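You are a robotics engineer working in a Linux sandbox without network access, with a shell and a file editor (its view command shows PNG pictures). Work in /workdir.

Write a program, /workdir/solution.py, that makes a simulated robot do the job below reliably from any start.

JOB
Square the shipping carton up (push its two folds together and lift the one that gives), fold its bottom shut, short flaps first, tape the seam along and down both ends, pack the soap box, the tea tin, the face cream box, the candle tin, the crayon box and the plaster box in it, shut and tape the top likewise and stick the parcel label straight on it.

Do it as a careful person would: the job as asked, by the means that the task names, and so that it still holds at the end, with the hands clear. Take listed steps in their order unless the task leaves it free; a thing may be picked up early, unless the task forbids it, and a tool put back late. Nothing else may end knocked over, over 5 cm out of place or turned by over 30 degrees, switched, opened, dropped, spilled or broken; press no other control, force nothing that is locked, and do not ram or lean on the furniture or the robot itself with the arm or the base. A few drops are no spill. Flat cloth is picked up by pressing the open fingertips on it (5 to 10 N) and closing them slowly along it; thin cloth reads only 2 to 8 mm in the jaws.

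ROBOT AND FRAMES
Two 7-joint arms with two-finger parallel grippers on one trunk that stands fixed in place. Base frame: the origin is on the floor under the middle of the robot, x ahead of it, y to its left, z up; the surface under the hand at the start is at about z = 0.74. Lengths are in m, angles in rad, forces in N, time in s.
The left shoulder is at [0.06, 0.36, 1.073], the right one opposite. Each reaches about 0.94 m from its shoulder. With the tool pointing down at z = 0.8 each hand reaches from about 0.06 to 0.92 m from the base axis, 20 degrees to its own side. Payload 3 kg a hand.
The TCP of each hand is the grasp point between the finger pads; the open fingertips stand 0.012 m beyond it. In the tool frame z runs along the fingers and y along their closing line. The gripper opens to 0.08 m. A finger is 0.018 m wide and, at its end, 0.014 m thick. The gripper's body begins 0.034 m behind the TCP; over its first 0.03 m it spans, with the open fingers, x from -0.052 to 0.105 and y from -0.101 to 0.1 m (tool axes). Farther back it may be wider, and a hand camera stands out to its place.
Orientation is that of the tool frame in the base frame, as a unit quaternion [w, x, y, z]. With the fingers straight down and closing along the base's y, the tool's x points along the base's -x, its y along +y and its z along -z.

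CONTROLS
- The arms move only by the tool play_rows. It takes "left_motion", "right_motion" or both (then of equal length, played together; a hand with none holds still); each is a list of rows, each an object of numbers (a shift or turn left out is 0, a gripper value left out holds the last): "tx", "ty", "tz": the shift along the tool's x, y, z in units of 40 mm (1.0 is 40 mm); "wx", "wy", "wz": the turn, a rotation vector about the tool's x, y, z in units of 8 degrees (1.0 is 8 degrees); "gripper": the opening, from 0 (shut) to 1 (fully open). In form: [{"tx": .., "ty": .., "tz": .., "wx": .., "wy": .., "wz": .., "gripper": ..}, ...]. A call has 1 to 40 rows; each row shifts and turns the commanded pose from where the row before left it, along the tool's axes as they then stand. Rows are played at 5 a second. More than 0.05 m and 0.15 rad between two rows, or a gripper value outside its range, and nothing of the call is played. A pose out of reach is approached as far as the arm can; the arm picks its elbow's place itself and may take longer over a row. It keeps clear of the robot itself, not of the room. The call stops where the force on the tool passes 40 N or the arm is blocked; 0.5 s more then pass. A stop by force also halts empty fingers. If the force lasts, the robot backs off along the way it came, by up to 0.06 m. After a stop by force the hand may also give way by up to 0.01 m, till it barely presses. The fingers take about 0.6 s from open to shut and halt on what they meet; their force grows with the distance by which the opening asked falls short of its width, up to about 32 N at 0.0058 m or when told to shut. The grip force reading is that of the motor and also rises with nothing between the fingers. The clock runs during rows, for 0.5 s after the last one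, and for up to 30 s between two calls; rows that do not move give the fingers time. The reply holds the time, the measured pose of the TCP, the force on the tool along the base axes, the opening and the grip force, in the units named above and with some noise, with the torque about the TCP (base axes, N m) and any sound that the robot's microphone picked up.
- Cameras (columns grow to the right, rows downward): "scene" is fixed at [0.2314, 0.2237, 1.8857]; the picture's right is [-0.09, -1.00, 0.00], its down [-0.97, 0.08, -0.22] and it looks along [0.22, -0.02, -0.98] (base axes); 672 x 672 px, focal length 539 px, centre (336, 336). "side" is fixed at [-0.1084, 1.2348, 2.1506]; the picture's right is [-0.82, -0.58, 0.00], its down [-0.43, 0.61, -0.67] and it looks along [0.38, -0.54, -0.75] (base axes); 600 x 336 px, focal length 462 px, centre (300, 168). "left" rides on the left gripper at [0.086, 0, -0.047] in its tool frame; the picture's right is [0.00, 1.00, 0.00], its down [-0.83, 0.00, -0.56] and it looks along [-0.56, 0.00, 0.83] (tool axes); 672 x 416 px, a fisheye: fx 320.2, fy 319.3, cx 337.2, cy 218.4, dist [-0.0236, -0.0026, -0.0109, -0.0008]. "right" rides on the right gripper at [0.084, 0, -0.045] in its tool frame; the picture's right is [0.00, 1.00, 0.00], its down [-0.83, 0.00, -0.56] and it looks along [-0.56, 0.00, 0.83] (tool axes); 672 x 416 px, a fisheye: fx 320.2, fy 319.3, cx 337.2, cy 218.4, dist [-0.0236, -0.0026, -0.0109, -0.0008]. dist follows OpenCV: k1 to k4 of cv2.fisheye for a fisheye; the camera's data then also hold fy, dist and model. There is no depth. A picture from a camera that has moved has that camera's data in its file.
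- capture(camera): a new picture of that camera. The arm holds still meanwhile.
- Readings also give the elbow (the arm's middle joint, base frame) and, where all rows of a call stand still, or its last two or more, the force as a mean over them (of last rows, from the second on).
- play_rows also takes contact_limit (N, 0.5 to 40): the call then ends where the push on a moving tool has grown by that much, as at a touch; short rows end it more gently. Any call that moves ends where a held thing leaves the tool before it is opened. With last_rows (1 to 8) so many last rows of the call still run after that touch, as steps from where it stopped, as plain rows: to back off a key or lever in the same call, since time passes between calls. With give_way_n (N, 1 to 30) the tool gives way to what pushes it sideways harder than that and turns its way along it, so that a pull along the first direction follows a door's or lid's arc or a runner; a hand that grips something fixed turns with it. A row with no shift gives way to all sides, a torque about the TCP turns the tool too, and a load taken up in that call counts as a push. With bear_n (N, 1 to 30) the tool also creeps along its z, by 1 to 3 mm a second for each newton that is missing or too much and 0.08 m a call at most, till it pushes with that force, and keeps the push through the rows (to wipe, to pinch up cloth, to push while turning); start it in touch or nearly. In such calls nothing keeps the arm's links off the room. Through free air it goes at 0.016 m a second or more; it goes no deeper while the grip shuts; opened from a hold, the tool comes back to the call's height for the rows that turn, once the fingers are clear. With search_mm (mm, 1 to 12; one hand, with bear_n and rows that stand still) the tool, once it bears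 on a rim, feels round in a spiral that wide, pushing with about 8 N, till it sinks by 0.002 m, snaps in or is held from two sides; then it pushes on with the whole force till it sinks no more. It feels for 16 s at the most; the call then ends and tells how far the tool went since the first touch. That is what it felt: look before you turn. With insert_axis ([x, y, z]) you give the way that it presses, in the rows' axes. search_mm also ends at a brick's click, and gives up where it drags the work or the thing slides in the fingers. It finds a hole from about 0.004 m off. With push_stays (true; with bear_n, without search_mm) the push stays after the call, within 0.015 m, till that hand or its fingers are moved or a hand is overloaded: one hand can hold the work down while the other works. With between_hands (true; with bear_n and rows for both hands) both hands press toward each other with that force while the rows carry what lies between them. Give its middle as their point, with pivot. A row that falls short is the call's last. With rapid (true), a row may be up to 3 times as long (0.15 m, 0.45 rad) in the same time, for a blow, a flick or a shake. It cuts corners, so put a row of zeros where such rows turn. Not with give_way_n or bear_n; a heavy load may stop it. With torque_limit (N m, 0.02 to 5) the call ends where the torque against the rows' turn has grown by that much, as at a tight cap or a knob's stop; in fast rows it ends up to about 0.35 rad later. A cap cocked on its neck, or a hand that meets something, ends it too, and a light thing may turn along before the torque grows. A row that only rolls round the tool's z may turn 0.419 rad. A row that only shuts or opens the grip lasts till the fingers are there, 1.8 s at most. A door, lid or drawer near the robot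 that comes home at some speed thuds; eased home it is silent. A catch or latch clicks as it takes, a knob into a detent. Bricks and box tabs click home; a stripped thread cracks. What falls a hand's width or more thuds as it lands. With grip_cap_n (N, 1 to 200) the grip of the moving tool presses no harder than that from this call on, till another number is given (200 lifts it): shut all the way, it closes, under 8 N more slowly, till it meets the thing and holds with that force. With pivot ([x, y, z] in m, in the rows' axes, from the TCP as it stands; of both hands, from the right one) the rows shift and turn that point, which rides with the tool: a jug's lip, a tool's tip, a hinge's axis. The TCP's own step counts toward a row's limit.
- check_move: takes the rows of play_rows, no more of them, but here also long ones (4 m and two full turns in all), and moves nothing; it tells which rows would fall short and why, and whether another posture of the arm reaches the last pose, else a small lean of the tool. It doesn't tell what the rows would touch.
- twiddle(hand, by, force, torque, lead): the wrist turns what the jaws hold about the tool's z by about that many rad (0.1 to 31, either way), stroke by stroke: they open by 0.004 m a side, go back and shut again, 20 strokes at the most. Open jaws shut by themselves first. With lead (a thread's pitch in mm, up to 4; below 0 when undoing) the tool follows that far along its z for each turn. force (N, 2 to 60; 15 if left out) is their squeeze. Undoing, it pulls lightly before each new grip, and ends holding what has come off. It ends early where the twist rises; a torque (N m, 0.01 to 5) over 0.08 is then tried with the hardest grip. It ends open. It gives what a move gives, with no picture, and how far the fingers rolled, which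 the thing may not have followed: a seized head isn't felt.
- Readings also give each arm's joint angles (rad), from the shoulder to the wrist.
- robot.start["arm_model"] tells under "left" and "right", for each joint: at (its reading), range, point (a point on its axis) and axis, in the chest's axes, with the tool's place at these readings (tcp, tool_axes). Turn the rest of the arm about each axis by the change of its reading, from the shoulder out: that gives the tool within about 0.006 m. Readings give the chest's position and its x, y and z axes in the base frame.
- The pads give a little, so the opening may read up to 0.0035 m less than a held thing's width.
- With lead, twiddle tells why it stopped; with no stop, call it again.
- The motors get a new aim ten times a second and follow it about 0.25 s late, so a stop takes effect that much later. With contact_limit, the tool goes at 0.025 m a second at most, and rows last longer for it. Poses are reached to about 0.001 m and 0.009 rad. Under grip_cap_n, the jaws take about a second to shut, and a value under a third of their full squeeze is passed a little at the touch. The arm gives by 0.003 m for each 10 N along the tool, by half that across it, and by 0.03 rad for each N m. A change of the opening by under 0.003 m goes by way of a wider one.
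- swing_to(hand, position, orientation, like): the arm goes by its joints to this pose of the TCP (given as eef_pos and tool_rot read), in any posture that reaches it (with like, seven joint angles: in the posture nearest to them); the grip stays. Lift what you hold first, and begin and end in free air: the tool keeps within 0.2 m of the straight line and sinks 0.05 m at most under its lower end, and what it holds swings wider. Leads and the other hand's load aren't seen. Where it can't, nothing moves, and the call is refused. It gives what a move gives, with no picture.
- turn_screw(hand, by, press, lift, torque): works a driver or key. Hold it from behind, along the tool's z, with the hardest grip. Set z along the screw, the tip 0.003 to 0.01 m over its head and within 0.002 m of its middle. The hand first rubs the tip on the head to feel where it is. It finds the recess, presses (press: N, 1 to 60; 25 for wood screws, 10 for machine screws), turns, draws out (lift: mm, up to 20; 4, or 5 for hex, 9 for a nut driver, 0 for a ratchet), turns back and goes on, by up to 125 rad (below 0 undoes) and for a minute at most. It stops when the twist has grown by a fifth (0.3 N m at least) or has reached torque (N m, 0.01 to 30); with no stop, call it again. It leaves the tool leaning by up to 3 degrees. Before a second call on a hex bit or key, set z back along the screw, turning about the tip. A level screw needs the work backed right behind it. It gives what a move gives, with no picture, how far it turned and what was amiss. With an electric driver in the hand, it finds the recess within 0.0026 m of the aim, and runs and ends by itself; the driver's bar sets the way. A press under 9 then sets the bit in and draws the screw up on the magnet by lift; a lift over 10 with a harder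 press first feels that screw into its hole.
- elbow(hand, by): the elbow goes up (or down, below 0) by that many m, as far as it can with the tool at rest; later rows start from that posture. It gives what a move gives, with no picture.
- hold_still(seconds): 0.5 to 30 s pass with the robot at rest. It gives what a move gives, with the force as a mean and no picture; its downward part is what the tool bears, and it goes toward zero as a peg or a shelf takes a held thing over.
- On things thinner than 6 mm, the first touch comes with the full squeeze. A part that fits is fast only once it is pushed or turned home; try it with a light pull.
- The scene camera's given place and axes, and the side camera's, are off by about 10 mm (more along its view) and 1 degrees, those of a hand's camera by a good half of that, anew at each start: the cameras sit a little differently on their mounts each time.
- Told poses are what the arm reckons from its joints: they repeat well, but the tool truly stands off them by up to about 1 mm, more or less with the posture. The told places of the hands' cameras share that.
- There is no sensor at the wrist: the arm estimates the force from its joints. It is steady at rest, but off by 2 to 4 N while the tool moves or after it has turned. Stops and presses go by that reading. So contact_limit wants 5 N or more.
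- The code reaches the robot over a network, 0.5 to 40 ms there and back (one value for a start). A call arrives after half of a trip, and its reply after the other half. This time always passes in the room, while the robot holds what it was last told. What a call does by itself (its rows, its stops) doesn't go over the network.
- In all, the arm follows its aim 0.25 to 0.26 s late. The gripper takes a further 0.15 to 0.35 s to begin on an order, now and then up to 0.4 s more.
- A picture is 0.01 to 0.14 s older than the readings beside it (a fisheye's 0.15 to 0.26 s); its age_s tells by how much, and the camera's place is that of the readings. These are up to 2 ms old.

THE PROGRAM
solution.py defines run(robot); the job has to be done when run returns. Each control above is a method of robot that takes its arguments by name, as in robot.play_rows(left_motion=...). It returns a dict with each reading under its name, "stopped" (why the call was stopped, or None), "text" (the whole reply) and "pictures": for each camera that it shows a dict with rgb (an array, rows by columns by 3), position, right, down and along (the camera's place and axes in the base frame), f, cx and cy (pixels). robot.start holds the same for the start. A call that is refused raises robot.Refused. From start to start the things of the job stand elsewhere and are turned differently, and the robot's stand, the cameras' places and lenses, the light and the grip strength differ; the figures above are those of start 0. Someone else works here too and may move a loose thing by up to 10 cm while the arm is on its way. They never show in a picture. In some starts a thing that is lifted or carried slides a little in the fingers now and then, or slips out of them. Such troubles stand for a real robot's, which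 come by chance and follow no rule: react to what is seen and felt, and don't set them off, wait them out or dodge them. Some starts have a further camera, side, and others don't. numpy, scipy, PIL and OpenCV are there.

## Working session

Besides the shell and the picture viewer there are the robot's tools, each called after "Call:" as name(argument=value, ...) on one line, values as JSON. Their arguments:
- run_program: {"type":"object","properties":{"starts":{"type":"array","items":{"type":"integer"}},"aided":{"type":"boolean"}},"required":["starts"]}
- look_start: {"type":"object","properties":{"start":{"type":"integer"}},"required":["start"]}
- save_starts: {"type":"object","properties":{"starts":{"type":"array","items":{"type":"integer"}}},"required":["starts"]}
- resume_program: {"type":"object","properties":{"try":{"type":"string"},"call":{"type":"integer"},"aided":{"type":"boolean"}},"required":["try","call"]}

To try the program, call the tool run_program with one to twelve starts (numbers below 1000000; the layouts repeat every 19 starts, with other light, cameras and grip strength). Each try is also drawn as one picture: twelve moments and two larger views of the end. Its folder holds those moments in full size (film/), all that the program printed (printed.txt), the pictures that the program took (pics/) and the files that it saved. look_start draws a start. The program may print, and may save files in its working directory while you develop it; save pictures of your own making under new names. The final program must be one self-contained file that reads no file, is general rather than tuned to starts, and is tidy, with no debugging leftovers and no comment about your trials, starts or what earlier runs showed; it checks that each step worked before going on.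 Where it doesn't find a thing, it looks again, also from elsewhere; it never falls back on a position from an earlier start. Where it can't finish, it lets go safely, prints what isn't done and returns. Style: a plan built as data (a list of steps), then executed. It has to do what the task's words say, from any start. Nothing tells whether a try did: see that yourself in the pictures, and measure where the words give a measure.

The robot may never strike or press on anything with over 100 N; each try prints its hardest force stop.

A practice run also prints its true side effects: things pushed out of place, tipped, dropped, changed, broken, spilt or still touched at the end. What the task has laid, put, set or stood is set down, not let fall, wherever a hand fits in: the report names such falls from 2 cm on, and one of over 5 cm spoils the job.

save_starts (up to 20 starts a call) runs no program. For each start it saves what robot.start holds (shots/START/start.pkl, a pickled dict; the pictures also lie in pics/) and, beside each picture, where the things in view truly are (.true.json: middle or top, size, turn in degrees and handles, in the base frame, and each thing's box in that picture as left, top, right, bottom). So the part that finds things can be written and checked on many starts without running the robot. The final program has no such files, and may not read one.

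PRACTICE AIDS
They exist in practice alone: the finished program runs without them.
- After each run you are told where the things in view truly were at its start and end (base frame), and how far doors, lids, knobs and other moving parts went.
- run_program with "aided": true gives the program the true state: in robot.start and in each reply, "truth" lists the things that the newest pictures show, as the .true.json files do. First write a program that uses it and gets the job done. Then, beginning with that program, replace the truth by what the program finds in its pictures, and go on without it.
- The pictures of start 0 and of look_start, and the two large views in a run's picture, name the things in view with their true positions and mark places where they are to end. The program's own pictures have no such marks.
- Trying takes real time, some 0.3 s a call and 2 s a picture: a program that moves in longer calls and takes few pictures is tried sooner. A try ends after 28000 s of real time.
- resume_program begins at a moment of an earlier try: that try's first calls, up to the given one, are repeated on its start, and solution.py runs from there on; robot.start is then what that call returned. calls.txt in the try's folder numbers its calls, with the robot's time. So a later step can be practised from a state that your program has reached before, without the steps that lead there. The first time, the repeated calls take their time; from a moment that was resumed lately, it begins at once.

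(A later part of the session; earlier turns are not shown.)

```bash
cd /workdir; cat src/g_poses.py; sed -n 1,330p src/h_job.py
```

```text
# ---------------------------------------------------------------------------- the hands' poses
# Each is given in the frame of the thing worked on; side is -1 or 1 along the axis in question.


def fingertip(point, facing, x=0.0, y=0.0):
    """The pose that has the spot (x, y) of the plane through the fingertips' ends at point."""
    return pose(point) @ facing @ shift(-x, -y, -TIP)


def drag_pose(hand, flat):
    """In the base frame: a hand with its fingertips on the flat carton.

    It leans to its own side and, to spare the elbow, away from a shoulder that is near.
    """
    own = own_side(hand)
    point = apply(flat, (-0.035, 0, 0.011) if hand == "left" else (0.175, 0, FLAT_TOP))
    outward = np.interp(point[0], (0.40, 0.52), (20, 0)) * (hand == "left")
    facing = turn(Y, outward) @ turn(X, -15 * own) @ axes(-Z, own * Y)
    return fingertip(point, facing, x=FINGER_WIDTH / 2, y=own * FINGER)


def stop_pose(press):
    """The left hand, with the edges of its fingertips against the lower layer of the left fold."""
    return fingertip((press - LENGTH / 2, 0, 0.0028), turn(Y, -10) @ DOWN, x=-FINGER_WIDTH / 2)


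def drift(angle):
    """How far the left hand's body has shifted the carton, once the left wall has risen against it."""
    return np.interp(angle, (55, 90), (0, 0.021))


def raise_pose(angle, under=None, press=None):
    """The right hand, when the short walls stand at angle.

    The outer finger pushes and lifts the right fold, with its tip this far under the crease;
    the inner fingertip bears on the top once that is over 0.0104.
    """
    if under is None:
        under = np.interp(angle, (20, 80, 92), (0.007, 0.0104, 0.0135))
    if press is None:
        press = np.interp(angle, (2, 8, 20, 40, 88, 100), (0.004, 0.011, 0.009, 0.005, 0.005, 0.002))
    beyond = max(CARD * sin(angle) - 0.001, 0) * (under > CARD) - under * min(cos(angle), 0) / sin(angle)
    point = (LENGTH / 2 + drift(angle) + WIDTH * cos(angle) + beyond - press, 0, CARD + WIDTH * sin(angle) - under)
    return fingertip(point, turn(Y, 10) @ axes(-Z, -Y), y=-OPEN / 2)


def squeeze_pose(side, half, swing):
    """Open fingertips on a wall; both hands swing about the x axis to tumble the carton."""
    facing = turn(X, swing) @ turn(Y, 40 * side) @ axes(-Z, side * X)
    return fingertip(side * half * X, facing, x=-FINGER_WIDTH / 2)


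def flap_point(flaps, side, angle, radius, outside=0.0):
    """A point on the middle line of a flap that is folded inward by angle."""
    out = side * flaps.out
    return (out * (flaps.hinge - radius * sin(angle) + outside * cos(angle))
            + Z * (flaps.height + radius * cos(angle) + outside * sin(angle)))


def nudge_point(flaps, side, angle, radius):
    """Where the tip of an upright finger is that holds a flap at angle from outside."""
    if angle >= 0:
        return flap_point(flaps, side, angle, radius, CARD / 2)
    return flap_point(flaps, side, angle, flaps.length, CARD / 2) - (flaps.length - radius) * Z


def bend_pose(hand, flaps, side, angle, inward):
    """An open hand whose inner finger folds a flap inward, or draws it outward.

    At a short flap it leans to its own side, and turns its camera clear of the long flap there.
    """
    own = own_side(hand)
    facing = turn(X, -18 * own) @ turn(Z, -8 * own * side) @ axes(-Z, own * Y) if flaps is SHORT else DOWN
    if inward:
        point = nudge_point(flaps, side, angle, np.interp(angle, (0, 60, 90, 135), (0.058, 0.04, 0.032, 0.036)))
        finger = OPEN / 2 + np.interp(angle, (85, 100), (FINGER, 0))
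    else:
        point, finger = flap_point(flaps, side, angle, 0.055, -CARD / 2), OPEN / 2
    return fingertip(point + 0.045 * X * (flaps is LONG), facing, y=-side * math.copysign(finger, facing[:3, 1] @ flaps.out))


def pin_pose():
    """The left hand, leaning away, with a finger on the end of each short flap."""
    return fingertip((0, -0.01, -0.002), turn(X, -35) @ axes(-Z, -Y), x=-FINGER_WIDTH / 2)


def push_pose(angle):
    """The shut right hand, leaning, on the edge and at last on the face of the right long flap."""
    lower = -0.005 if angle <= 45 else 0.0145
    return fingertip(flap_point(LONG, -1, angle, 0.079 - lower, CARD / 2) + 0.078 * X,
                     turn(X, 45 - 0.6 * min(angle, 0)) @ axes(-Z, X), y=lower) @ turn(Z, 30)


def hold_pose(angle):
    """The open left hand folds the left long flap with one finger, and ends with one on each flap."""
    finger = np.interp(angle, (75, 90), (0.03, 0.03 + FINGER / 2))
    radius = np.interp(angle, (0, 60), (0.062, 0.05))
    along, lean = (np.interp(angle, (30, 80), ends) for ends in ((-0.04, -0.052), (18, 0)))
    return fingertip(nudge_point(LONG, 1, angle, radius) + along * X, turn(Y, lean) @ DOWN, -FINGER_WIDTH / 2, finger)


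def brace_pose():
    """The left hand, leaning away, on the far flap beside the tape's track."""
    return fingertip((0, 0.072, CARD / 2), turn(X, -40) @ axes(-Z, Y), x=FINGER_WIDTH / 2)


GUN_GRIP = shift(0.04, 0, -0.015) @ DOWN
GUN_SHAPE = np.array(beads((-0.045, 0, 0), (0.06, 0, 0), 0.02) + beads((0.18, -0.01, 0), ROLLER, 0.026)
                     + [(*point, 0.028) for point in disc(ROLL * (1, 1, 0), 0.03)[::6]])
GUN_STRAIGHT = placed(inv(GUN_GRIP), GUN_SHAPE)
GUN_SAGGING = np.concatenate([GUN_STRAIGHT, placed(turn(Y, 28), GUN_STRAIGHT)])


def gun_pose(x, z, lean, wring=0):
    """The right hand when the gun's roller is at (x, 0, z) and it leans toward -x, the way it runs.

    Wringing the hand further than the gun can follow presses the roller on a wall.
    """
    return shift(x, 0, z) @ turn(Y, -lean) @ axes(-Y, -Z) @ pose(-ROLLER) @ GUN_GRIP @ turn(Z, -wring)


def gun_track(*stations):
    return np.array([gun_pose(*station) for station in stations])


# Swinging the gun's side against the right wall undoes any sag in the fingers.
GUN_STRAIGHTEN = np.array([shift(y=-WIDTH / 2 - CARD - 0.029 - gap) @ gun_pose(x, z, -12) @ turn(Y, -swing)
                           for gap, x, z, swing in ((0.015, 0.08, 0.03, 36), (0.015, 0.08, -0.025, 36),
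                                                    (0.008, 0.08, -0.025, 4), (0.002, 0.08, -0.025, 0),
                                                    (0.012, 0.08, -0.025, 0), (0.012, 0.155, -0.025, 0))])
TAPE_APPROACH = gun_track((0.155, -0.028, -20), (0.142, -0.053, -34))
TAPE_CLIMB = gun_track((0.134, -0.053, -35, -6), (0.134, -0.015, -30, -7), (0.134, -0.002, -12, -6),
                       (0.132, 0.009, 0, -2), (0.126, 0.017, 0), (0.115, 0.018, 0))
TAPE_TOUCH, TAPE_ONSET = gun_track((0.115, 0.0137, 0), (0.097, 0.0105, 0))
TAPE_FAR_HALF = gun_track((0.08, 0.0105, -8), (0.05, 0.0105, -17), (0.02, 0.0105, -25))
TAPE_NEAR_HALF = gun_track(*((0.02 - 0.147 * k, 0.010, 72 * k - 25) for k in sweep(0.08, 1, 0.08)))
TAPE_DESCENT = gun_track((-0.139, 0.004, 49), (-0.142, -0.008, 53), (-0.138, -0.016, 55, 1), (-0.135, -0.022, 55, 4),
                         (-0.135, -0.036, 55, 9), (-0.135, -0.056, 55, 13))
TAPE_CUT = gun_track((-0.135, -0.056, 45, 13), (-0.138, -0.053, 37, 13), (-0.140, -0.050, 32, 13))
TAPE_CUT_HARDER = gun_track((-0.137, -0.050, 27, 15), (-0.133, -0.054, 22, 15), (-0.128, -0.060, 22, 15))
TAPE_LEAVE = gun_track((-0.16, -0.05, 32, 9), (-0.165, 0.04, 22, 6))
TAPE_TRACK = np.concatenate([GUN_STRAIGHTEN, TAPE_APPROACH, TAPE_CLIMB, TAPE_FAR_HALF, TAPE_NEAR_HALF,
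                             TAPE_DESCENT, TAPE_CUT, TAPE_LEAVE])


def rescue(gun, home, lean, spin):
    """The right hand's paths that take a fallen gun up and lay it at home, and its shape in the tool's frame.

    Held lightly by its end, the gun swings down in the fingers, and can be laid over on either face.
    """
    flip = 180 * (gun[2, 2] < 0)
    grip = gun @ shift(-0.04) @ turn(X, flip) @ turn(Y, -lean) @ DOWN @ turn(Z, spin)
    stations = [(0.19, 0.34), (0.19, 0.293), *((0.155 - 0.294 * cos(a), 0.294 * sin(a)) for a in sweep(90, 35, 11)),
                (-0.04, 0.05), (-0.04, 0.028)]
    return ([grip @ shift(z=-0.06), grip, level(*grip[:3, 3] + 0.31 * Z, yaw_of(gun) + spin) @ DOWN],
            [home @ shift(x, 0, z + TABLE - GUN_HEIGHT) @ turn(Y, -100 * z) @ DOWN @ turn(Z, spin + flip)
             for x, z in stations],
            placed(turn(Z, spin + flip) @ turn(Y, -90) @ shift(0.04), GUN_SHAPE))


def scoop_pose(x, z, opening=0.0):
    """The right hand at the label's near end, with the tip of its lower finger's pad at (x, 0, z)."""
    return fingertip((x, 0, z), turn(Y, 50) @ axes(X, Y), y=-opening / 2)


# The lower finger lifts the label's end, so that the jaws shut clear of the feeder's lip.
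LABEL_JAWS, LABEL_RAISED = 0.03, 0.016
LABEL_SCOOP = np.array([scoop_pose(x, z, LABEL_JAWS) for x, z in (
    (-0.09, 0.05), (-0.09, -0.011), (-0.051, -0.012), (-0.046, 0.004), (-0.11, 0.07), (-0.11, 0.13))])
LABEL_PINCH, LABEL_PLACE = scoop_pose(-0.038, 0.003), shift(0, -0.043, CARD / 2)


def look_pose(target, bearing, slope, distance):
    """The hand whose camera faces along bearing and slope, and has the target above its fingers."""
    facing = turn(Z, bearing) @ turn(Y, slope - 64) @ DOWN
    eye = target - distance * vec(cos(bearing) * cos(slope), sin(bearing) * cos(slope), -sin(slope))
    return pose(eye) @ facing @ shift(-0.085, 0, 0.046)


def item_pose(item, x, z, lean=0):
    """The left hand over an item's line in the carton: x and lean toward its end, z above the floor.

    The hand fills the carton's length, so it keeps near the middle, and is pitched so that its
    camera clears the left wall.
    """
    across, pitch = (0.030, 26) if item.side > 0 else (-0.029, -3)
    return (shift(x * item.row, across, FLOOR - UPRIGHT_RIM + z) @ turn(Y, -lean * item.row)
            @ turn(X, pitch) @ axes(-Z, Y))


# ---------------------------------------------------------------------------- the job

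# Where the left and right hand look over the table from: x, y, z, yaw, pitch, roll.
ROUND = (((0.42, 0.45, 1.12, 0, 0, 0), (0.42, -0.12, 1.12, 0, 0, 0)),
         ((0.50, 0.50, 1.08, 0, 40, 0), (0.52, 0.05, 1.08, 0, 32, 0)),
         ((0.50, 0.62, 1.08, -20, 15, -30), (0.50, -0.10, 1.10, -45, 10, -25)),
         ((0.50, 0.32, 1.10, 45, 10, 25), (0.52, -0.28, 1.06, 0, 40, 0)),
         ((0.52, 0.20, 1.10, -30, 25, 0), (0.45, -0.20, 1.10, 30, 15, 15)))
SQUEEZE = 0.0085
LIGHT_HOLD = 0.0195  # an opening at which the tape gun can swing in the fingers
WAIST = shift(z=-0.04) @ turn(Z, -90)  # midway between hands on the carton's long walls


def hands_at(*poses):
    return np.concatenate([placed(tool, hand_balls()) for tool in poses])


def border_balls(corners):
    return np.pad(outline(corners, 0.025)[:, 0], ((0, 0), (0, 1)))


# The right hand and wrist beyond the upright carton's far end, in the frame of the carton's foot.
TAPING_HAND = np.concatenate([placed(lifted(tool, UPRIGHT_RIM - TABLE), np.r_[hand_balls(), [(0, 0, -0.21, 0.075)]])
                              for tool in (*TAPE_APPROACH, *TAPE_CLIMB)])


class Job:
    """The steps of the job, and what is known of the things."""

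    def __init__(self, robot):
        self.rig = Rig(robot)
        self.eyes = Eyes(self.rig)
        self.table = self.tray = self.leaflet = self.gun = self.label = self.flat = self.carton = None
        self.gun_home = self.carton_home = self.pinch = None
        self.gun_lost, self.rescues = False, 0
        self.gun_slip = pose()  # how far the gun has slid along its handle, in the tool's frame
        self.items = {}  # those that are still to be packed, by name
        self.tried, self.jumbled = set(), False
        self.otherwise = []  # other ways in which the carton may stand
        self.put_down = {}  # for each hand that holds something, how to put that down
        self.strips, self.offers, self.flaws = Counter(), 0, []

    # ------------------------------------------------------------------------ looking

    def look_round(self, aside):
        views = []
        for stations in ROUND:
            self.rig.reach(*(pose(vec(x, y, z) + aside) @ turn(X, roll) @ turn(Z, yaw) @ turn(Y, pitch) @ DOWN
                             for x, y, z, yaw, pitch, roll in stations))
            views += self.eyes.take()
        return views

    def survey(self):
        """Looks over the table, and again from elsewhere while something is missing."""
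        views = []
        for aside in ((0, 0, 0), (0.03, 0.07, -0.03), (-0.04, -0.04, 0.05)):
            views += self.look_round(aside)
            missing = self.take_stock(self.eyes.calibrate(views))
            if not missing:
                return
        raise Trouble("not found: " + ", ".join(missing))

    def take_stock(self, views):
        """Finds everything in these views; returns the names of what is not there."""
        top = TopView(views, TABLE + 0.005)
        self.table, self.leaflet = find_table(top), find_leaflet(top)
        area = table_area(self.table)
        self.flat, self.gun, self.label = (find(views, **area) for find in (find_flat, find_gun, find_label))
        self.items = {item.name: find_item([item], views, **area) for item in ITEMS}
        things = {"leaflet": self.leaflet, "carton": self.flat, "tape gun": self.gun, "label": self.label, **self.items}
        missing = [name for name, place in things.items() if place is None]
        if not missing:
            self.tray = find_tray(views, [item.place for item in self.items.values()])
            self.rig.room = {**furniture(self.table), "tray": tray_boxes(self.tray), "gun": gun_boxes(self.gun),
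                             "leaflet": leaflet_boxes(self.leaflet), "feeder": feeder_boxes(self.label),
                             "items": [item.box() for item in self.items.values()]}
        return missing

    def locate(self, name, find, near, *hands):
        """Finds a thing from where these hands are or, failing that, from elsewhere."""
        found = find(self.eyes.snap(*hands))
        for bearing, slope in ((45, 60), (75, 50), (30, 40)):
            if found is None:
                for hand in hands:
                    with suppress(Trouble):
                        bearings = -own_side(hand) * (bearing - vec(0, 45, 90))
                        self.rig.reach(**{hand: self.vantage(hand, near[:3, 3], bearings, [slope], [0.42])})
                found = find(self.eyes.snap(*hands))
        if found is None:
            raise Trouble(f"the {name} is not to be seen")
        return found

    def vantage(self, hand, target, bearings, slopes, distances):
        """A pose to look at the target from that suits the arm; earlier choices are preferred."""
        ways = [[look_pose(target, *choice)] for choice in itertools.product(bearings, slopes, distances)]
        gaps = [clearance(hands_at(*way), self.rig.boxes()) for way in ways]
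        return self.rig.easiest(hand, ways, [10 * max(0.02 - gap, 0) + k / 500 for k, gap in enumerate(gaps)])

    def expect(self, carton, *otherwise):
        self.carton, self.otherwise, self.rig.room["carton"] = carton, otherwise, carton.boxes()

    def watch(self, hand, distance=0.36):
        middle = apply(self.carton.frame, (0, 0, -0.03))
        bearing = np.interp(middle[0], (0.40, 0.52), (-88, -60)) if hand == "left" else 60
        return look_pose(middle, bearing, 45, distance)

    def locate_carton(self, *hands):
        guesses = [self.carton, *self.otherwise]
        self.expect(self.locate("carton", lambda views: find_carton(views, *guesses), self.carton.frame, *hands))
        return self.carton

    def see_carton(self):
        self.rig.reach(*map(self.watch, HANDS))
        return self.locate_carton(*HANDS)

    def see_flaps_again(self):
        """Looks at the carton, whose flaps may have sprung back."""
        sprung = self.carton._replace(upper=np.minimum(self.carton.upper, (70, 70, 50, 50)), taped=False)
        self.expect(self.carton, sprung, *self.otherwise[-4:])
        return self.see_carton()

    # ------------------------------------------------------------------------ after a trouble

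    def lift_clear(self, *hands):
        rig = self.rig
        rig.retreat(**{hand: lifted(rig.aim[hand], np.clip(TABLE + 0.33 - rig.aim[hand][2, 3], 0, 0.2))
                       for hand in hands}, speed=0.08)

    def let_go(self, *hands):
        """Puts down what these hands hold, opens them and lifts them clear."""
        rig = self.rig
        for hand in hands:
            if hand in self.put_down:
                self.put_down[hand]()
                self.release(hand, rig.opening(hand) + 0.014)
            elif rig.opening(hand) < 0.06:
                rig.jaws(hand, rig.opening(hand) + 0.01)
        self.lift_clear(*hands)

    def release(self, hand, opening):
        self.rig.jaws(hand, opening)
        self.rig.load[hand] = NO_BALLS
        del self.put_down[hand]

    def recover(self, keeps):
        """Frees the hands, but for one that keeps its hold, and sees that gun and carton are in their places."""
        if self.gun_lost:
            keeps = None
        self.let_go(*(hand for hand in HANDS if hand != keeps))
        if self.carton and not keeps:
            self.see_flaps_again()
            if self.gun_lost and self.rescues < 3:
                self.rescues += 1
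                self.rescue_gun()
                self.see_flaps_again()
            if self.astray():
                self.bring()

    def astray(self, distance=0.03, angle=7):
        if self.carton_home is None:
            return False
        return np.greater(apart(self.carton.frame, self.carton_home), (distance, angle)).any()

    # ------------------------------------------------------------------------ choosing places

    def free_spot(self, balls, near, yaws, inset, extra=lambda spot: 0):
        """A frame on the table, close to the given one, at which the balls are clear of everything."""
        edge, others = self.table[0, 3], self.rig.boxes(but=("table", "carton", "shelf", "stand"))
        places = np.array(list(itertools.product(max(edge + inset, 0.45) + np.arange(0, 0.13, 0.01),
                                                 near[1, 3] + np.arange(-0.2, 0.201, 0.01), [TABLE], [0])))
        spots = []
        for yaw in yaws:
            gaps = clearance(placed(turn(Z, yaw), balls) + places[:, None], others)
            costs = (norm(places[:, :2] - near[:2, 3], axis=1) + abs(wrap(yaw - yaw_of(near))) / 400
                     + 15 * np.maximum(0.008 - gaps, 0) + 2 * np.maximum(0.025 - gaps, 0))
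            spots += [(costs[k], level(*places[k, :3], yaw)) for k in np.argsort(costs)[[0, 1, 2, 4, 7, 11, 17, 25, 35]]]
        return min(spots, key=lambda spot: spot[0] + extra(spot[1]))[1]

    def work_spot(self):
        """Where the right arm can run the tape gun over the carton from end to end."""
        left, right = (self.rig.arms[hand].shoulder[:2] for hand in HANDS)
        others = self.rig.boxes(but=("table", "carton", "stand"))
        walls = border_balls(oblong(-0.125, -0.09, 0.125, 0.09, 0.015))

        def cost(spot):
            return (abs(norm(spot[:2, 3] - right) - 0.625) + abs(spot[1, 3] - 0.05) / 3
                    + np.interp(norm(spot[:2, 3] - left), (0.33, 0.38, 0.42, 0.6, 0.8), (0.8, 0.04, 0, 0, 0.2))
                    + 2 * max(self.table[0, 3] + 0.115 - spot[0, 3], 0)
                    + 10 * max(0.01 - clearance(placed(spot, TAPING_HAND), self.rig.room["leaflet"]), 0)
                    + 10 * max(0.045 - clearance(placed(spot, walls), others), 0))

        return min((level(*right, TABLE, bearing) @ shift(distance) @ turn(Z, yaw) for bearing in range(28, 62)
                    for distance, yaw in ((0.595, -44), (0.61, -44), (0.625, -45), (0.64, -46))), key=cost)

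    def nudge_leaflet(self):
        """Pushes the leaflet back a little by its foot, if it stands where the taping hand has to go."""
        rig, middle = self.rig, shift(0.095)
        home = self.leaflet @ middle
        for _ in range(2):
            hand = placed(self.work_spot(), TAPING_HAND)
            lack, spare = -clearance(hand, rig.room["leaflet"]), 0.041 - apart(self.leaflet @ middle, home)[0]
            if min(lack, spare) < 0.005:
                return
            aside = np.clip(2 * placed(inv(self.leaflet), hand)[:, 1].mean(), -0.185, 0.185)
            most = spare * (1 + (aside / 0.23) ** 2)  # pushed near an end, it turns, and its middle moves less
            before, pushed = (self.leaflet @ fingertip((0.018 + x, aside, 0.05), turn(Y, -32) @ DOWN, -FINGER_WIDTH / 2)
                              for x in (-0.025, min(lack + 0.025, most)))
            rig.reach(left=[before, pushed], jaws={"left": 0})
            rig.go(left=pushed, contact_limit=12)
            rig.go(left=[before, lifted(before, 0.1)])
            self.survey()

    # ------------------------------------------------------------------------ setting the carton up

    def see_flat(self):
        middle = self.flat @ shift(WIDTH / 2)
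        self.flat = self.locate("flat carton", lambda views: find_flat(views, **around(middle, 0.36)), middle, *HANDS)
        return self.flat

    def left_span(self, middle):
        """How far the left arm is unfolded when it takes hold of the opened carton, which lies on its side."""
        return self.rig.arms["left"].span(lifted(middle, 0.04) @ squeeze_pose(-1, LENGTH / 2 + 0.04, 30))

    def lay_out(self):
        """Slides the flat carton to where both hands have room at its folds."""
        rig = self.rig
        if self.carton and self.carton.skew < 75:
            return
        self.carton, rig.room["carton"] = None, []
        border = border_balls(oblong(-0.122, -0.138, 0.292, 0.138, 0.01))
        needed = np.concatenate([border, hands_at(stop_pose(-0.01), raise_pose(2, 0, -0.01))])
        middle = shift(WIDTH / 2)

        def cost(spot):
            way = [placed(between(self.flat @ middle, spot, share) @ inv(middle), border) for share in sweep(0, 1, 0.1)]
            gaps = clearance(np.array(way), rig.boxes(but=("table", "carton", "stand")))
            overhang = self.table[0, 3] - apply(spot, (-0.205, -0.07, 0))[0]
            return (15 * max(min(gaps[0], 0.012) - gaps.min(), overhang, 0) + (yaw_of(spot) + 90) ** 2 / 4000
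                    + 6 * max(0.325 - self.left_span(spot @ shift(-0.1, 0, WIDTH / 2)), 0))

        spot = self.free_spot(placed(inv(middle), needed), self.flat @ middle, range(-110, -64, 5), 0.12, cost)

        def hands(*stations):
            return {hand: [lifted(drag_pose(hand, between(self.flat @ middle, spot, share) @ inv(middle)), z)
                           for share, z in stations] for hand in HANDS}

        rig.reach(**hands((0, 0.2)), jaws=dict.fromkeys(HANDS, 0.004))
        self.see_flat()
        slide = [(share, -0.004) for share in sweep(0, 1, 1 / (1 + apart(self.flat, spot)[1] // 10))]
        rig.reach(**hands((0, 0.012), *slide))
        rig.go(**hands(slide[0]), speed=0.025)
        rig.go(**hands(*slide), speed=0.05)
        rig.rise(*HANDS)
        self.flat = spot @ inv(middle)
        rig.reach(self.flat @ shift(0.03, 0, 0.22) @ stop_pose(0),
                  self.flat @ shift(-0.02, -0.05, 0.22) @ raise_pose(2, 0), jaws={"left": 0.03, "right": OPEN})
        if apart(self.see_flat() @ middle, spot)[0] > 0.02:
            raise Trouble("the flat carton has not followed the hands")

    def square(self):
        """Pushes the folds together, lifts the right one, and bends the creases past square."""
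        rig, flat, angle = self.rig, self.flat, 12

        def arc(start, end):
            return [flat @ raise_pose(a) for a in sweep(start, end, 5)]

        if self.carton is None:
            left, right = flat @ stop_pose(-0.01), flat @ raise_pose(2, 0.0005, -0.01)
        elif abs(self.carton.skew) > 12:
            angle = 90 - self.carton.skew
            flat = self.carton.frame @ inv(Carton.lying(shift(drift(angle)), angle).frame)
            flat[2, 3] = TABLE
            left, right = flat @ stop_pose(-0.01), flat @ raise_pose(angle, press=-0.012)
        else:
            return
        rig.room["carton"] = []
        rig.reach([lifted(left, 0.17 if self.carton else 0.03), left], [lifted(right, 0.03), right, *arc(angle, 135)],
                  jaws={"left": 0.03, "right": OPEN})
        rig.go(lifted(left, 0.012), lifted(right, 0.006), speed=0.08)
        for lift in (0.0005, 0.0012, 0.0019):  # higher, if the fingertips catch on the table
            if rig.go(lifted(np.array([left, flat @ stop_pose(0.008)]), lift),
                      [right, right if self.carton else flat @ raise_pose(2, 0.0005)], speed=0.01, contact_limit=JOLT):
                break
        if self.carton is None:
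            rig.go(right=[flat @ raise_pose(a, 0.0005) for a in (5, 8, 12, 16, 20, 25, 30, 35, 40)], speed=0.04)
            rig.wait(1)
            rig.go(right=[flat @ raise_pose(*at) for at in ((30, 0.001, -0.002), (20, 0.003, -0.008),
                                                            (12, 0.007, -0.012))], speed=0.08)
        self.expect(Carton.lying(flat @ shift(0.045), 88), *(Carton.lying(flat, a) for a in (68, 48, 28, 4)))
        rig.go(right=arc(angle, 90), speed=0.08)
        rig.retreat(left=[flat @ shift(-x, 0, z) @ stop_pose(0) for x, z in ((0.02, 0.02), (0.05, 0.1))])
        rig.reach(left=flat @ shift(-0.07, 0.07, 0.21) @ stop_pose(0))
        rig.go(right=arc(95, 128), speed=0.08)
        rig.go(right=arc(131, 135), contact_limit=15)
        rig.wait(4)
        rig.go(right=arc(130, 85) + [flat @ shift(0.02, 0, 0.05) @ raise_pose(85, 0)], speed=0.12)
        if abs(self.see_carton().skew) > 12:
            raise Trouble("the carton is not square")

    def tumble(self, start, end, half, first, last, rename=lambda carton: carton):
        """Both hands squeeze the carton, lift it, and roll it by swinging from the first angle to the last.

        start and end are level frames midway between the hands, with x toward the right hand.
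        """
        rig, before = self.rig, self.carton
        after = rename(before._replace(frame=end @ turn(X, last - first) @ inv(start) @ before.frame))
        high = [lifted(frame, 0.005 if first == last else TABLE + 0.21 - frame[2, 3]) for frame in (start, end)]
        carry = [(between(*high, share), -SQUEEZE, first + (last - first) * share) for share in sweep(0, 1, 1 / 12)]

        def hands(*stations):
            return {hand: [frame @ squeeze_pose(side, half + gap, angle) for frame, gap, angle in stations]
                    for hand, side in zip(HANDS, (-1, 1))}

        def squeeze():
            return (rig.force("right") - rig.force("left")) @ start[:3, 0] / 2

        def set_down(frame, angle, *by_way_of):
            rig.go(**hands(*by_way_of, (lifted(frame, 0.02), -SQUEEZE, angle)), speed=0.2)
            rig.go(**hands((frame, -SQUEEZE, angle), (frame, 0.006, angle)), speed=0.04)
            rig.go(**hands((lifted(frame, 0.01), 0.025, angle), (lifted(frame, 0.07), 0.06, angle)))

        def carry_on():
            done = np.argmin([norm(rig.aim["left"] - tool) for tool in hands(*carry)["left"]])
            set_down(*((end, last, *carry[done:]) if done else (start, first)))

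        rig.reach(**hands((lifted(start, 0.04), 0.04, first), (start, 0, first), *carry, (end, 0.02, last)),
                  jaws=dict.fromkeys(HANDS, 0.03))
        rig.go(**hands((start, 0.012, first)), speed=0.15)
```

```bash
cd /workdir; sed -n 330,700p src/h_job.py
```

```text
        rig.go(**hands((start, 0.012, first)), speed=0.15)
        idle = squeeze()
        rig.go(**hands((start, -SQUEEZE, first)), speed=0.03)
        if squeeze() - idle < 6:
            raise Trouble("the carton is not between the hands")
        self.expect(after, before)
        self.put_down["left"] = carry_on
        set_down(end, last, *carry)
        del self.put_down["left"]
        if apart(self.see_carton().frame, after.frame)[1] > 45:
            raise Trouble("the carton has not turned over")

    def tumbling_spot(self, half, *grips):
        """Room to turn the carton, and for the hands at these heights and angles."""
        hands = [shift(z=z) @ squeeze_pose(side, half + 0.02, angle) for z, angle in grips for side in (-1, 1)]
        return self.free_spot(np.concatenate([hands_at(*hands), beads((0, 0, 0.01), (0, 0, 0.27), 0.15)]),
                              level(*self.work_spot()[:3, 3], -90), range(-105, -69, 5), 0.11)

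    def upturn(self):
        """Stands the carton on its top flaps."""
        half, height = LENGTH / 2 + CARD, LONG.length + HEIGHT / 2 + 0.001
        spot = self.tumbling_spot(half, (height, -60))

        def middle():
            return level(*apply(self.carton.frame, (0, 0, -HEIGHT / 2)), yaw_of(self.carton.frame))

        if self.carton.frame[2, 2] > 0.5:
            return
        if self.left_span(middle()) < 0.295:
            self.tumble(middle(), lifted(spot, middle()[2, 3] - TABLE), half, -5, -5)
        # Named the other way round, it will be turned clockwise, so that its dragging flaps keep it square.
        self.tumble(middle(), lifted(spot, height), half, 30, -60,
                    lambda carton: carton._replace(frame=carton.frame @ turn(Z, 180)))

    def draw_carton(self, goal):
        """Draws the carton over the table by its right flap."""
        rig, frame, angle = self.rig, self.carton.frame, self.carton.upper[2]
        pinch = pose(flap_point(LONG, -1, angle, 0.07)) @ turn(X, -angle * (angle < -15))
        shares = sweep(0, 1, 8 / max(apart(frame, goal)[1], 8))
        path = rig.easiest("right", [[between(frame, goal, share) @ pinch @ axes(-Z, way * X) for share in shares]
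                                     for way in (-1, 1)])
        rig.reach(right=[path[0] @ shift(z=-0.04), *path], jaws={"right": 0.04})
        rig.go(right=path[0], speed=0.12)
        rig.jaws("right", 0)
        self.expect(self.carton._replace(frame=goal), self.carton)
        rig.go(right=[lifted(tool, 0.004) for tool in path], speed=0.1)
        rig.jaws("right", 0.04)
        rig.go(right=rig.aim["right"] @ shift(z=-0.06))

    def bring(self):
        """Takes the carton to the work spot: by a flap or, once the flaps are folded, between both hands."""
        goal = self.carton_home = lifted(self.work_spot(), self.carton.frame[2, 3] - TABLE)
        for _ in range(4):
            if not self.astray(0.012, 3):
                return
            if self.carton.upper[2] > 30:
                self.tumble(self.carton.frame @ WAIST, goal @ WAIST, WIDTH / 2 + CARD, -15, -15)
            else:
                self.draw_carton(goal)
                self.see_carton()
        if self.astray():
            raise Trouble("the carton does not follow to the work spot")

    def turn_upright(self):
        """Two quarter turns, end over end."""
        half, on_end, upright = WIDTH / 2 + CARD, LENGTH / 2 + CARD + 0.001, 0.075
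        self.carton_home = None
        spot = self.tumbling_spot(half, (on_end + 0.015, -62), (upright, 28))
        if self.carton.taped and self.carton.frame[2, 2] > 0.5:
            self.tumble(self.carton.frame @ WAIST, lifted(spot, on_end), half, -60, 30)
        if self.carton.taped:
            frame = self.carton.frame
            self.tumble(level(*apply(frame, (0.015, 0, -upright)), yaw_of(frame @ turn(Z, -90))),
                        lifted(spot, upright + CARD), half, -62, 28,
                        lambda carton: Carton(carton.frame @ shift(z=-HEIGHT) @ turn(Y, 180), 0, lower=(90,) * 4))

    # ------------------------------------------------------------------------ flaps

    def bend(self, flaps, angle, sway=0.0):
        """Creases a pair of flaps to this angle, from which they spring about half way back.

        Swaying to and fro on the table lets a carton that is out of square give way to them.
        """
        rig, carton, inward, paths = self.rig, self.carton, angle >= 0, {}
        far_hand = "right" if flaps is SHORT and apply(carton.frame, 0.2 * X)[1] < 0.03 else "left"
        upper = list(carton.upper)
        for hand in HANDS:
            side = 1 if hand == far_hand else -1
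            k = flaps.first + (side > 0)
            arc = [carton.frame @ bend_pose(hand, flaps, side, a, inward)
                   for a in np.linspace(upper[k], angle, 31 if sway else abs(angle) // 12 + 4)]
            beside = pose(carton.frame[:3, :3] @ flaps.out * side * (0.016 if inward else -0.012)) @ arc[0]
            back = [arc[round(share * (len(arc) - 1))] for share in (0.85, 0.7, 0.5)]
            arc = [pose(carton.frame[:3, 1] * sway * sin(60 * n) * (n > 6)) @ tool for n, tool in enumerate(arc)]
            paths[hand] = [lifted(beside, 0.045), beside, *arc], [*back, lifted(back[-1], 0.08)]
            upper[k] = (upper[k] + angle) / 2
        rig.reach(**{hand: there for hand, (there, _) in paths.items()}, jaws=dict.fromkeys(HANDS, OPEN))
        rig.go(**{hand: there[1:] for hand, (there, _) in paths.items()}, speed=0.12)
        rig.wait(1)
        rig.go(**{hand: back for hand, (_, back) in paths.items()}, speed=0.15)
        self.expect(carton._replace(upper=upper))
        return self.see_carton().upper[flaps.first:flaps.first + 2]

    def spread(self, flaps):
        if max(self.bend(flaps, -92)) > -30:
            raise Trouble("a flap is still in the way")

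    def gather(self, flaps, angle):
        if min(self.bend(flaps, angle)) < angle - 40:
            raise Trouble("a flap still stands out")

    def fold_short(self, angle):
        if min(self.bend(SHORT, angle, 0.011 if abs(self.carton.skew) > 1.5 else 0)) < 45:
            raise Trouble("a short flap is still open")

    def fold_long(self):
        """Pins the short flaps and folds the long ones over them; the left hand stays on these."""
        rig, frame = self.rig, self.carton.frame
        right, left = self.carton.upper[2:]
        push = [frame @ push_pose(angle) for angle in sweep(right, max(right, 45), 8)]
        ready = push[0] @ shift(z=-0.018)
        flatten = [frame @ push_pose(angle) for angle in (52, 60, 70, 80, 94) if angle > right]
        work = [ready @ shift(z=-0.03), *push, flatten[0]]
        if max(right, left) < 35:
            over, near, pin, *away = (frame @ shift(0, y, z) @ pin_pose()
                                      for y, z in ((-0.01, 0.11), (-0.01, 0.03), (0, 0), (0.01, 0.03), (0.03, 0.12)))
            rig.reach([over, pin], work, jaws={"left": OPEN, "right": 0})
            rig.go([near, pin], ready, speed=0.1)
            rig.go(right=push, speed=0.08)
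            rig.retreat(left=away)
        else:
            rig.reach(right=work, jaws={"right": 0})
            rig.go(right=push, speed=0.04)
        rig.go(right=flatten, speed=0.08)
        self.expect(self.carton._replace(upper=(90, 90, 90, left)))
        hold = [frame @ hold_pose(angle) for angle in sweep(min(left, 70), 90, 10)]
        beside = hold[0] @ shift(0, 0.015)
        rig.reach(left=[lifted(beside, 0.05), *hold], jaws={"left": 0.06})
        rig.go(left=[beside, *hold[:-1]], speed=0.1)
        rig.bear("left", hold[-1], 16)
        rig.go(right=frame @ shift(0.01, -0.05, 0.07) @ push_pose(92))
        self.expect(self.carton._replace(upper=(90,) * 4))

    def see_seam(self):
        frame = self.carton.frame
        self.rig.reach(right=look_pose(apply(frame, (0.03, 0, -0.02)), yaw_of(frame) + 85, 42, 0.36))
        if min(self.locate_carton("right").upper) < 90:
            raise Trouble("a long flap is still open")
        if self.astray():
            raise Trouble("the carton has slid out of the tape gun's reach")

    # ------------------------------------------------------------------------ taping

    def slide_gun(self, goal):
        """Slides the gun on the table with the fingertips, so that the hand's body stays high."""
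        rig = self.rig
        start, end = (lifted(gun @ GUN_GRIP, 0.035) for gun in (self.gun, goal))
        rig.reach(right=[lifted(start, 0.035), start, end], jaws={"right": 0.045})
        rig.go(right=start, speed=0.08)
        rig.jaws("right", 0)
        rig.go(right=end, speed=0.05)
        rig.jaws("right", 0.045)
        self.gun, rig.room["gun"] = goal, gun_boxes(goal)

    def see_gun(self):
        """Looks at the gun, which should lie flat and near its place."""
        self.rig.reach(right=self.gun @ shift(0.03, 0, 0.17) @ GUN_GRIP, jaws={"right": 0.045})
        gun = find_gun(self.eyes.snap("right"), **table_area(self.table))
        if self.gun_home is None:
            self.gun_home = self.gun if gun is None else gun
        self.gun_lost = gun is None or np.greater(apart(gun, self.gun_home), (0.07, 30)).any()
        if self.gun_lost:
            raise Trouble("the tape gun does not lie in its place")
        self.gun, self.rig.room["gun"], self.rescues = gun, gun_boxes(gun), 0

    def seek_gun(self):
        """Looks over the table, up to the tray, for the gun that may have fallen, and then from close by."""
        rig, area = self.rig, table_area(self.table)
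        area["high"][1] = self.tray[1, 3] - 0.12
        solids = rig.boxes(but=("gun", "items", "rack", "shelf", "stand"))
        views = self.eyes.corrected(self.look_round(vec(0, 0, 0.03)))
        gun = find_fallen_gun(Space(views, solids), **area)
        middle = apply(self.gun if gun is None else gun, (0.06, 0, 0))
        for bearings in ((0, 20, -20), (70, 50, 90), (-70, -50, -90)):
            with suppress(Trouble):
                rig.reach(right=self.vantage("right", middle, bearings, (60, 72), (0.32, 0.38)))
            views += self.eyes.snap("right")
        gun = find_fallen_gun(Space(views, solids), **area)
        if gun is None:
            raise Trouble("the tape gun is not to be seen")
        rig.room["gun"] = gun_boxes(gun)
        return gun

    def cramp(self, tools, opening):
        """0 if a hand at these poses has room beside everything but the gun."""
        balls = np.concatenate([placed(tool, hand_balls(opening)) for tool in tools])
        return 10 * max(0.008 - clearance(balls, self.rig.boxes(but=("gun",))), 0)

    def drag_gun(self, gun):
        """Draws the gun into the open by pressing on its top, which also tips over one that stands on edge."""
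        rig, up = self.rig, gun[:3, 2] * math.copysign(1, gun[2, 2])
        flat, others = level(*gun[:2, 3], GUN_HEIGHT, yaw_of(gun)), rig.boxes(but=("gun", "table", "stand"))
        top = apply(gun, (0.125, 0.012, 0)) + min(0.029 / (up[2] + 1e-6), 0.066) * Z

        def cost(by):
            gaps = clearance(np.array([placed(pose(by * share) @ gun, GUN_SHAPE) for share in sweep(0, 1, 0.2)]), others)
            return (10 * max(min(gaps[0], 0.02) - gaps.min(), 0) + 5 * max(0.03 - gaps[-1], 0)
                    + 10 * max(self.table[0, 3] + 0.1 - top[0] - by[0], 0) - 1.5 * (unit(by) @ up) ** 2
                    + min(self.cramp(rescue(pose(by) @ flat, flat, 0, spin)[0][:2], 0.047) for spin in (0, 180))
                    + apart(pose(by) @ gun, self.gun_home)[0])

        by = min((distance * vec(cos(angle), sin(angle), 0)
                  for distance in (0.06, 0.1, 0.15) for angle in range(0, 360, 15)), key=cost)
        tools = [fingertip(top, turn(np.cross(Z, unit(by)), lean) @ turn(Z, yaw) @ DOWN)
                 for lean in (0, 15, 30) for yaw in range(0, 360, 30)]
        paths = [[lifted(tool, 0.04), tool, pose(by) @ tool] for tool in tools]
        over, tool, _ = rig.easiest("right", paths, [self.cramp(path, 0) + k / 1000 for k, path in enumerate(paths)])
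        if self.cramp([tool], 0) > 0.15:
            raise Trouble("the hand does not get at the fallen tape gun")
        rig.reach(right=[over, tool], jaws={"right": 0})
        rig.go(right=lifted(tool, -0.03), contact_limit=6)
        for _ in range(3):
            rig.bear("right", rig.aim["right"], 10)
            rig.retreat(right=pose(by / 3) @ rig.aim["right"], speed=0.05)
        rig.rise("right")

    def rescue_gun(self):
        """Finds the fallen gun, frees it till the hand can take it, and lays it in its place again."""
        rig = self.rig

        def cost(way):
            return (rig.effort("right", way[0]) + self.cramp(way[0], 0.047) + rig.effort("right", way[1]) / 2
                    + min(rig.effort("right", way[0] + way[1]), 0.03))

        for drags in range(5):
            gun = self.seek_gun()
            rig.reach(left=self.watch("left", 0.42))
            take, lay, load = min((rescue(gun, self.gun_home, lean, spin)
                                   for lean in (0, 20, -20, 40) for spin in (0, 180)), key=cost)
            if cost((take, lay)) < 0.11 + 0.04 * drags:
                break
            self.drag_gun(gun)
            self.see_flaps_again()
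        else:
            raise Trouble("the fallen tape gun does not come free")
        rig.reach(right=take + lay if rig.effort("right", take + lay) < 0.08 else take, jaws={"right": 0.047})
        rig.go(right=take[1], contact_limit=10)
        if apart(rig.tool("right"), take[1])[0] > 0.008 or not 0.017 < rig.jaws("right", 0) < 0.028:
            raise Trouble("the hand does not get round the fallen tape gun")
        rig.jaws("right", LIGHT_HOLD)

        def lay_over():
            rig.jaws("right", 0)
            rig.reach(right=lay)
            rig.jaws("right", LIGHT_HOLD)
            rig.go(right=lay[:-1], speed=0.1)
            rig.go(right=lay[-1], contact_limit=10)

        rig.room["gun"], rig.load["right"], self.put_down["right"] = [], load, lay_over
        rig.retreat(right=take[2], speed=0.12)
        lay_over()
        self.release("right", 0.047)
        rig.rise("right")
        self.gun, rig.room["gun"] = self.gun_home, gun_boxes(self.gun_home)
        self.see_gun()

    def take_gun(self):
        rig = self.rig
        self.see_gun()
        others = rig.boxes(but=("table", "gun"))

        def cramped(gun):
            gap = clearance(placed(gun @ GUN_GRIP, hand_balls(0.045)), others)
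            return 10 * max(0.008 - gap, 0) + apart(gun, self.gun)[0]

        free = min((self.gun @ shift(-back) for back in sweep(0, 0.04, 0.01)), key=cramped)
        if apart(free, self.gun)[0] > 0.005:
            self.slide_gun(free)
        grip = self.gun @ GUN_GRIP
        rig.reach(right=[lifted(grip, 0.05), grip])
        rig.go(right=grip, contact_limit=10)
        if apart(rig.tool("right"), grip)[0] > 0.005:
            raise Trouble("the hand does not get round the tape gun")
        if rig.jaws("right", 0) > 0.026:
            rig.rise("right", by=0.002, jaws={"right": 0.04})
            rig.jaws("right", 0)
        if not 0.017 < rig.opening("right") < 0.026:
            raise Trouble("the tape gun is not in the hand")
        rig.room["gun"], rig.load["right"] = [], GUN_SAGGING
        self.put_down["right"], self.gun_slip = self.lower_gun, pose()
        rig.rise("right", by=0.11)

    def lower_gun(self):
        """Lays the gun where it was taken from, by feel, since it may have slid in the fingers."""
        rig, grip = self.rig, self.gun @ GUN_GRIP @ self.gun_slip
        if rig.opening("right") > 0.01:
            rig.load["right"] = GUN_SAGGING
            rig.reach(right=[lifted(grip, 0.11), grip])
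            rig.go(right=lifted(grip, 0.001), contact_limit=16)
        rig.room["gun"] = gun_boxes(self.gun)

    def unhook_gun(self, handle, twist):
        """Lifts the gun while it pries the jaws or twists the hand; True if it did.

        The roller of a gun that has slid out of the fingers a little catches behind the carton's edge.
        """
        rig, rises = self.rig, 0
        while rises < 5 and (rig.opening("right") > handle + 0.0007
                             or apart(rig.tool("right"), rig.aim["right"])[1] > twist):
            rig.rise("right", by=0.005, speed=0.02)
            rises += 1
        return rises > 0

    def start_tape(self):
        """Straightens the gun in the fingers, presses the tape's end on the far wall and rolls up over the edge."""
        rig, frame = self.rig, self.carton.frame
        rig.reach(right=frame @ TAPE_TRACK)
        rig.go(right=frame @ GUN_STRAIGHTEN[1:3], spin=20)
        rig.go(right=frame @ GUN_STRAIGHTEN[3], speed=0.03)
        rig.go(right=[*frame @ GUN_STRAIGHTEN[4:], *frame @ TAPE_APPROACH], speed=0.18)
        rig.heard.clear()
        handle = rig.opening("right")
        rig.go(right=frame @ TAPE_CLIMB, speed=0.04, spin=25)
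        self.unhook_gun(handle, 0.9)
        if "rip" not in rig.heard:
            rig.rise("right", by=0.04)
            raise Trouble("the tape has not stuck to the carton")

    def run_tape(self):
        """Runs the gun along the seam and down the near end, and cuts the tape there.

        The tape ties the gun to the carton, so a stop on the way does not end the run.
        """
        rig, frame = self.rig, self.carton.frame
        brace, rig.load["right"] = frame @ brace_pose(), GUN_STRAIGHT

        def roll(track, **options):
            with suppress(Trouble):
                rig.go(right=frame @ track @ self.gun_slip, **options)

        with suppress(Trouble):
            handle = rig.opening("right")
            for _ in range(3):
                rig.bear("right", lifted(rig.aim["right"], -0.004), 8)
                self.gun_slip = shift(rig.tool("right")[2, 3] - (frame @ TAPE_TOUCH)[2, 3])
                roll(TAPE_ONSET, speed=0.04)
                if not self.unhook_gun(handle, 2):
                    break
        roll(TAPE_FAR_HALF, speed=0.07)
        with suppress(Trouble):
            rig.rise("left", by=0.03, speed=0.1)
            rig.reach(left=[lifted(brace, 0.03), brace], jaws={"left": OPEN})
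            rig.bear("left", brace, 20)
        roll(TAPE_NEAR_HALF, speed=0.15)
        rig.heard.clear()
        roll(TAPE_DESCENT, speed=0.04, spin=18)
        for cut in (TAPE_CUT, *TAPE_CUT_HARDER):
            roll(cut, speed=0.06, spin=18)
            if "snap" in rig.heard:
                break
        roll(TAPE_LEAVE, speed=0.15)
        with suppress(Trouble):
            rig.go(left=frame @ shift(0, 0.06, 0.08) @ brace_pose())
        self.expect(self.carton._replace(taped=True))

    def return_gun(self):
        rig = self.rig
        if self.gun_lost:
            self.flaws.append("put the tape gun back")
            return
        if "right" in self.put_down:
```

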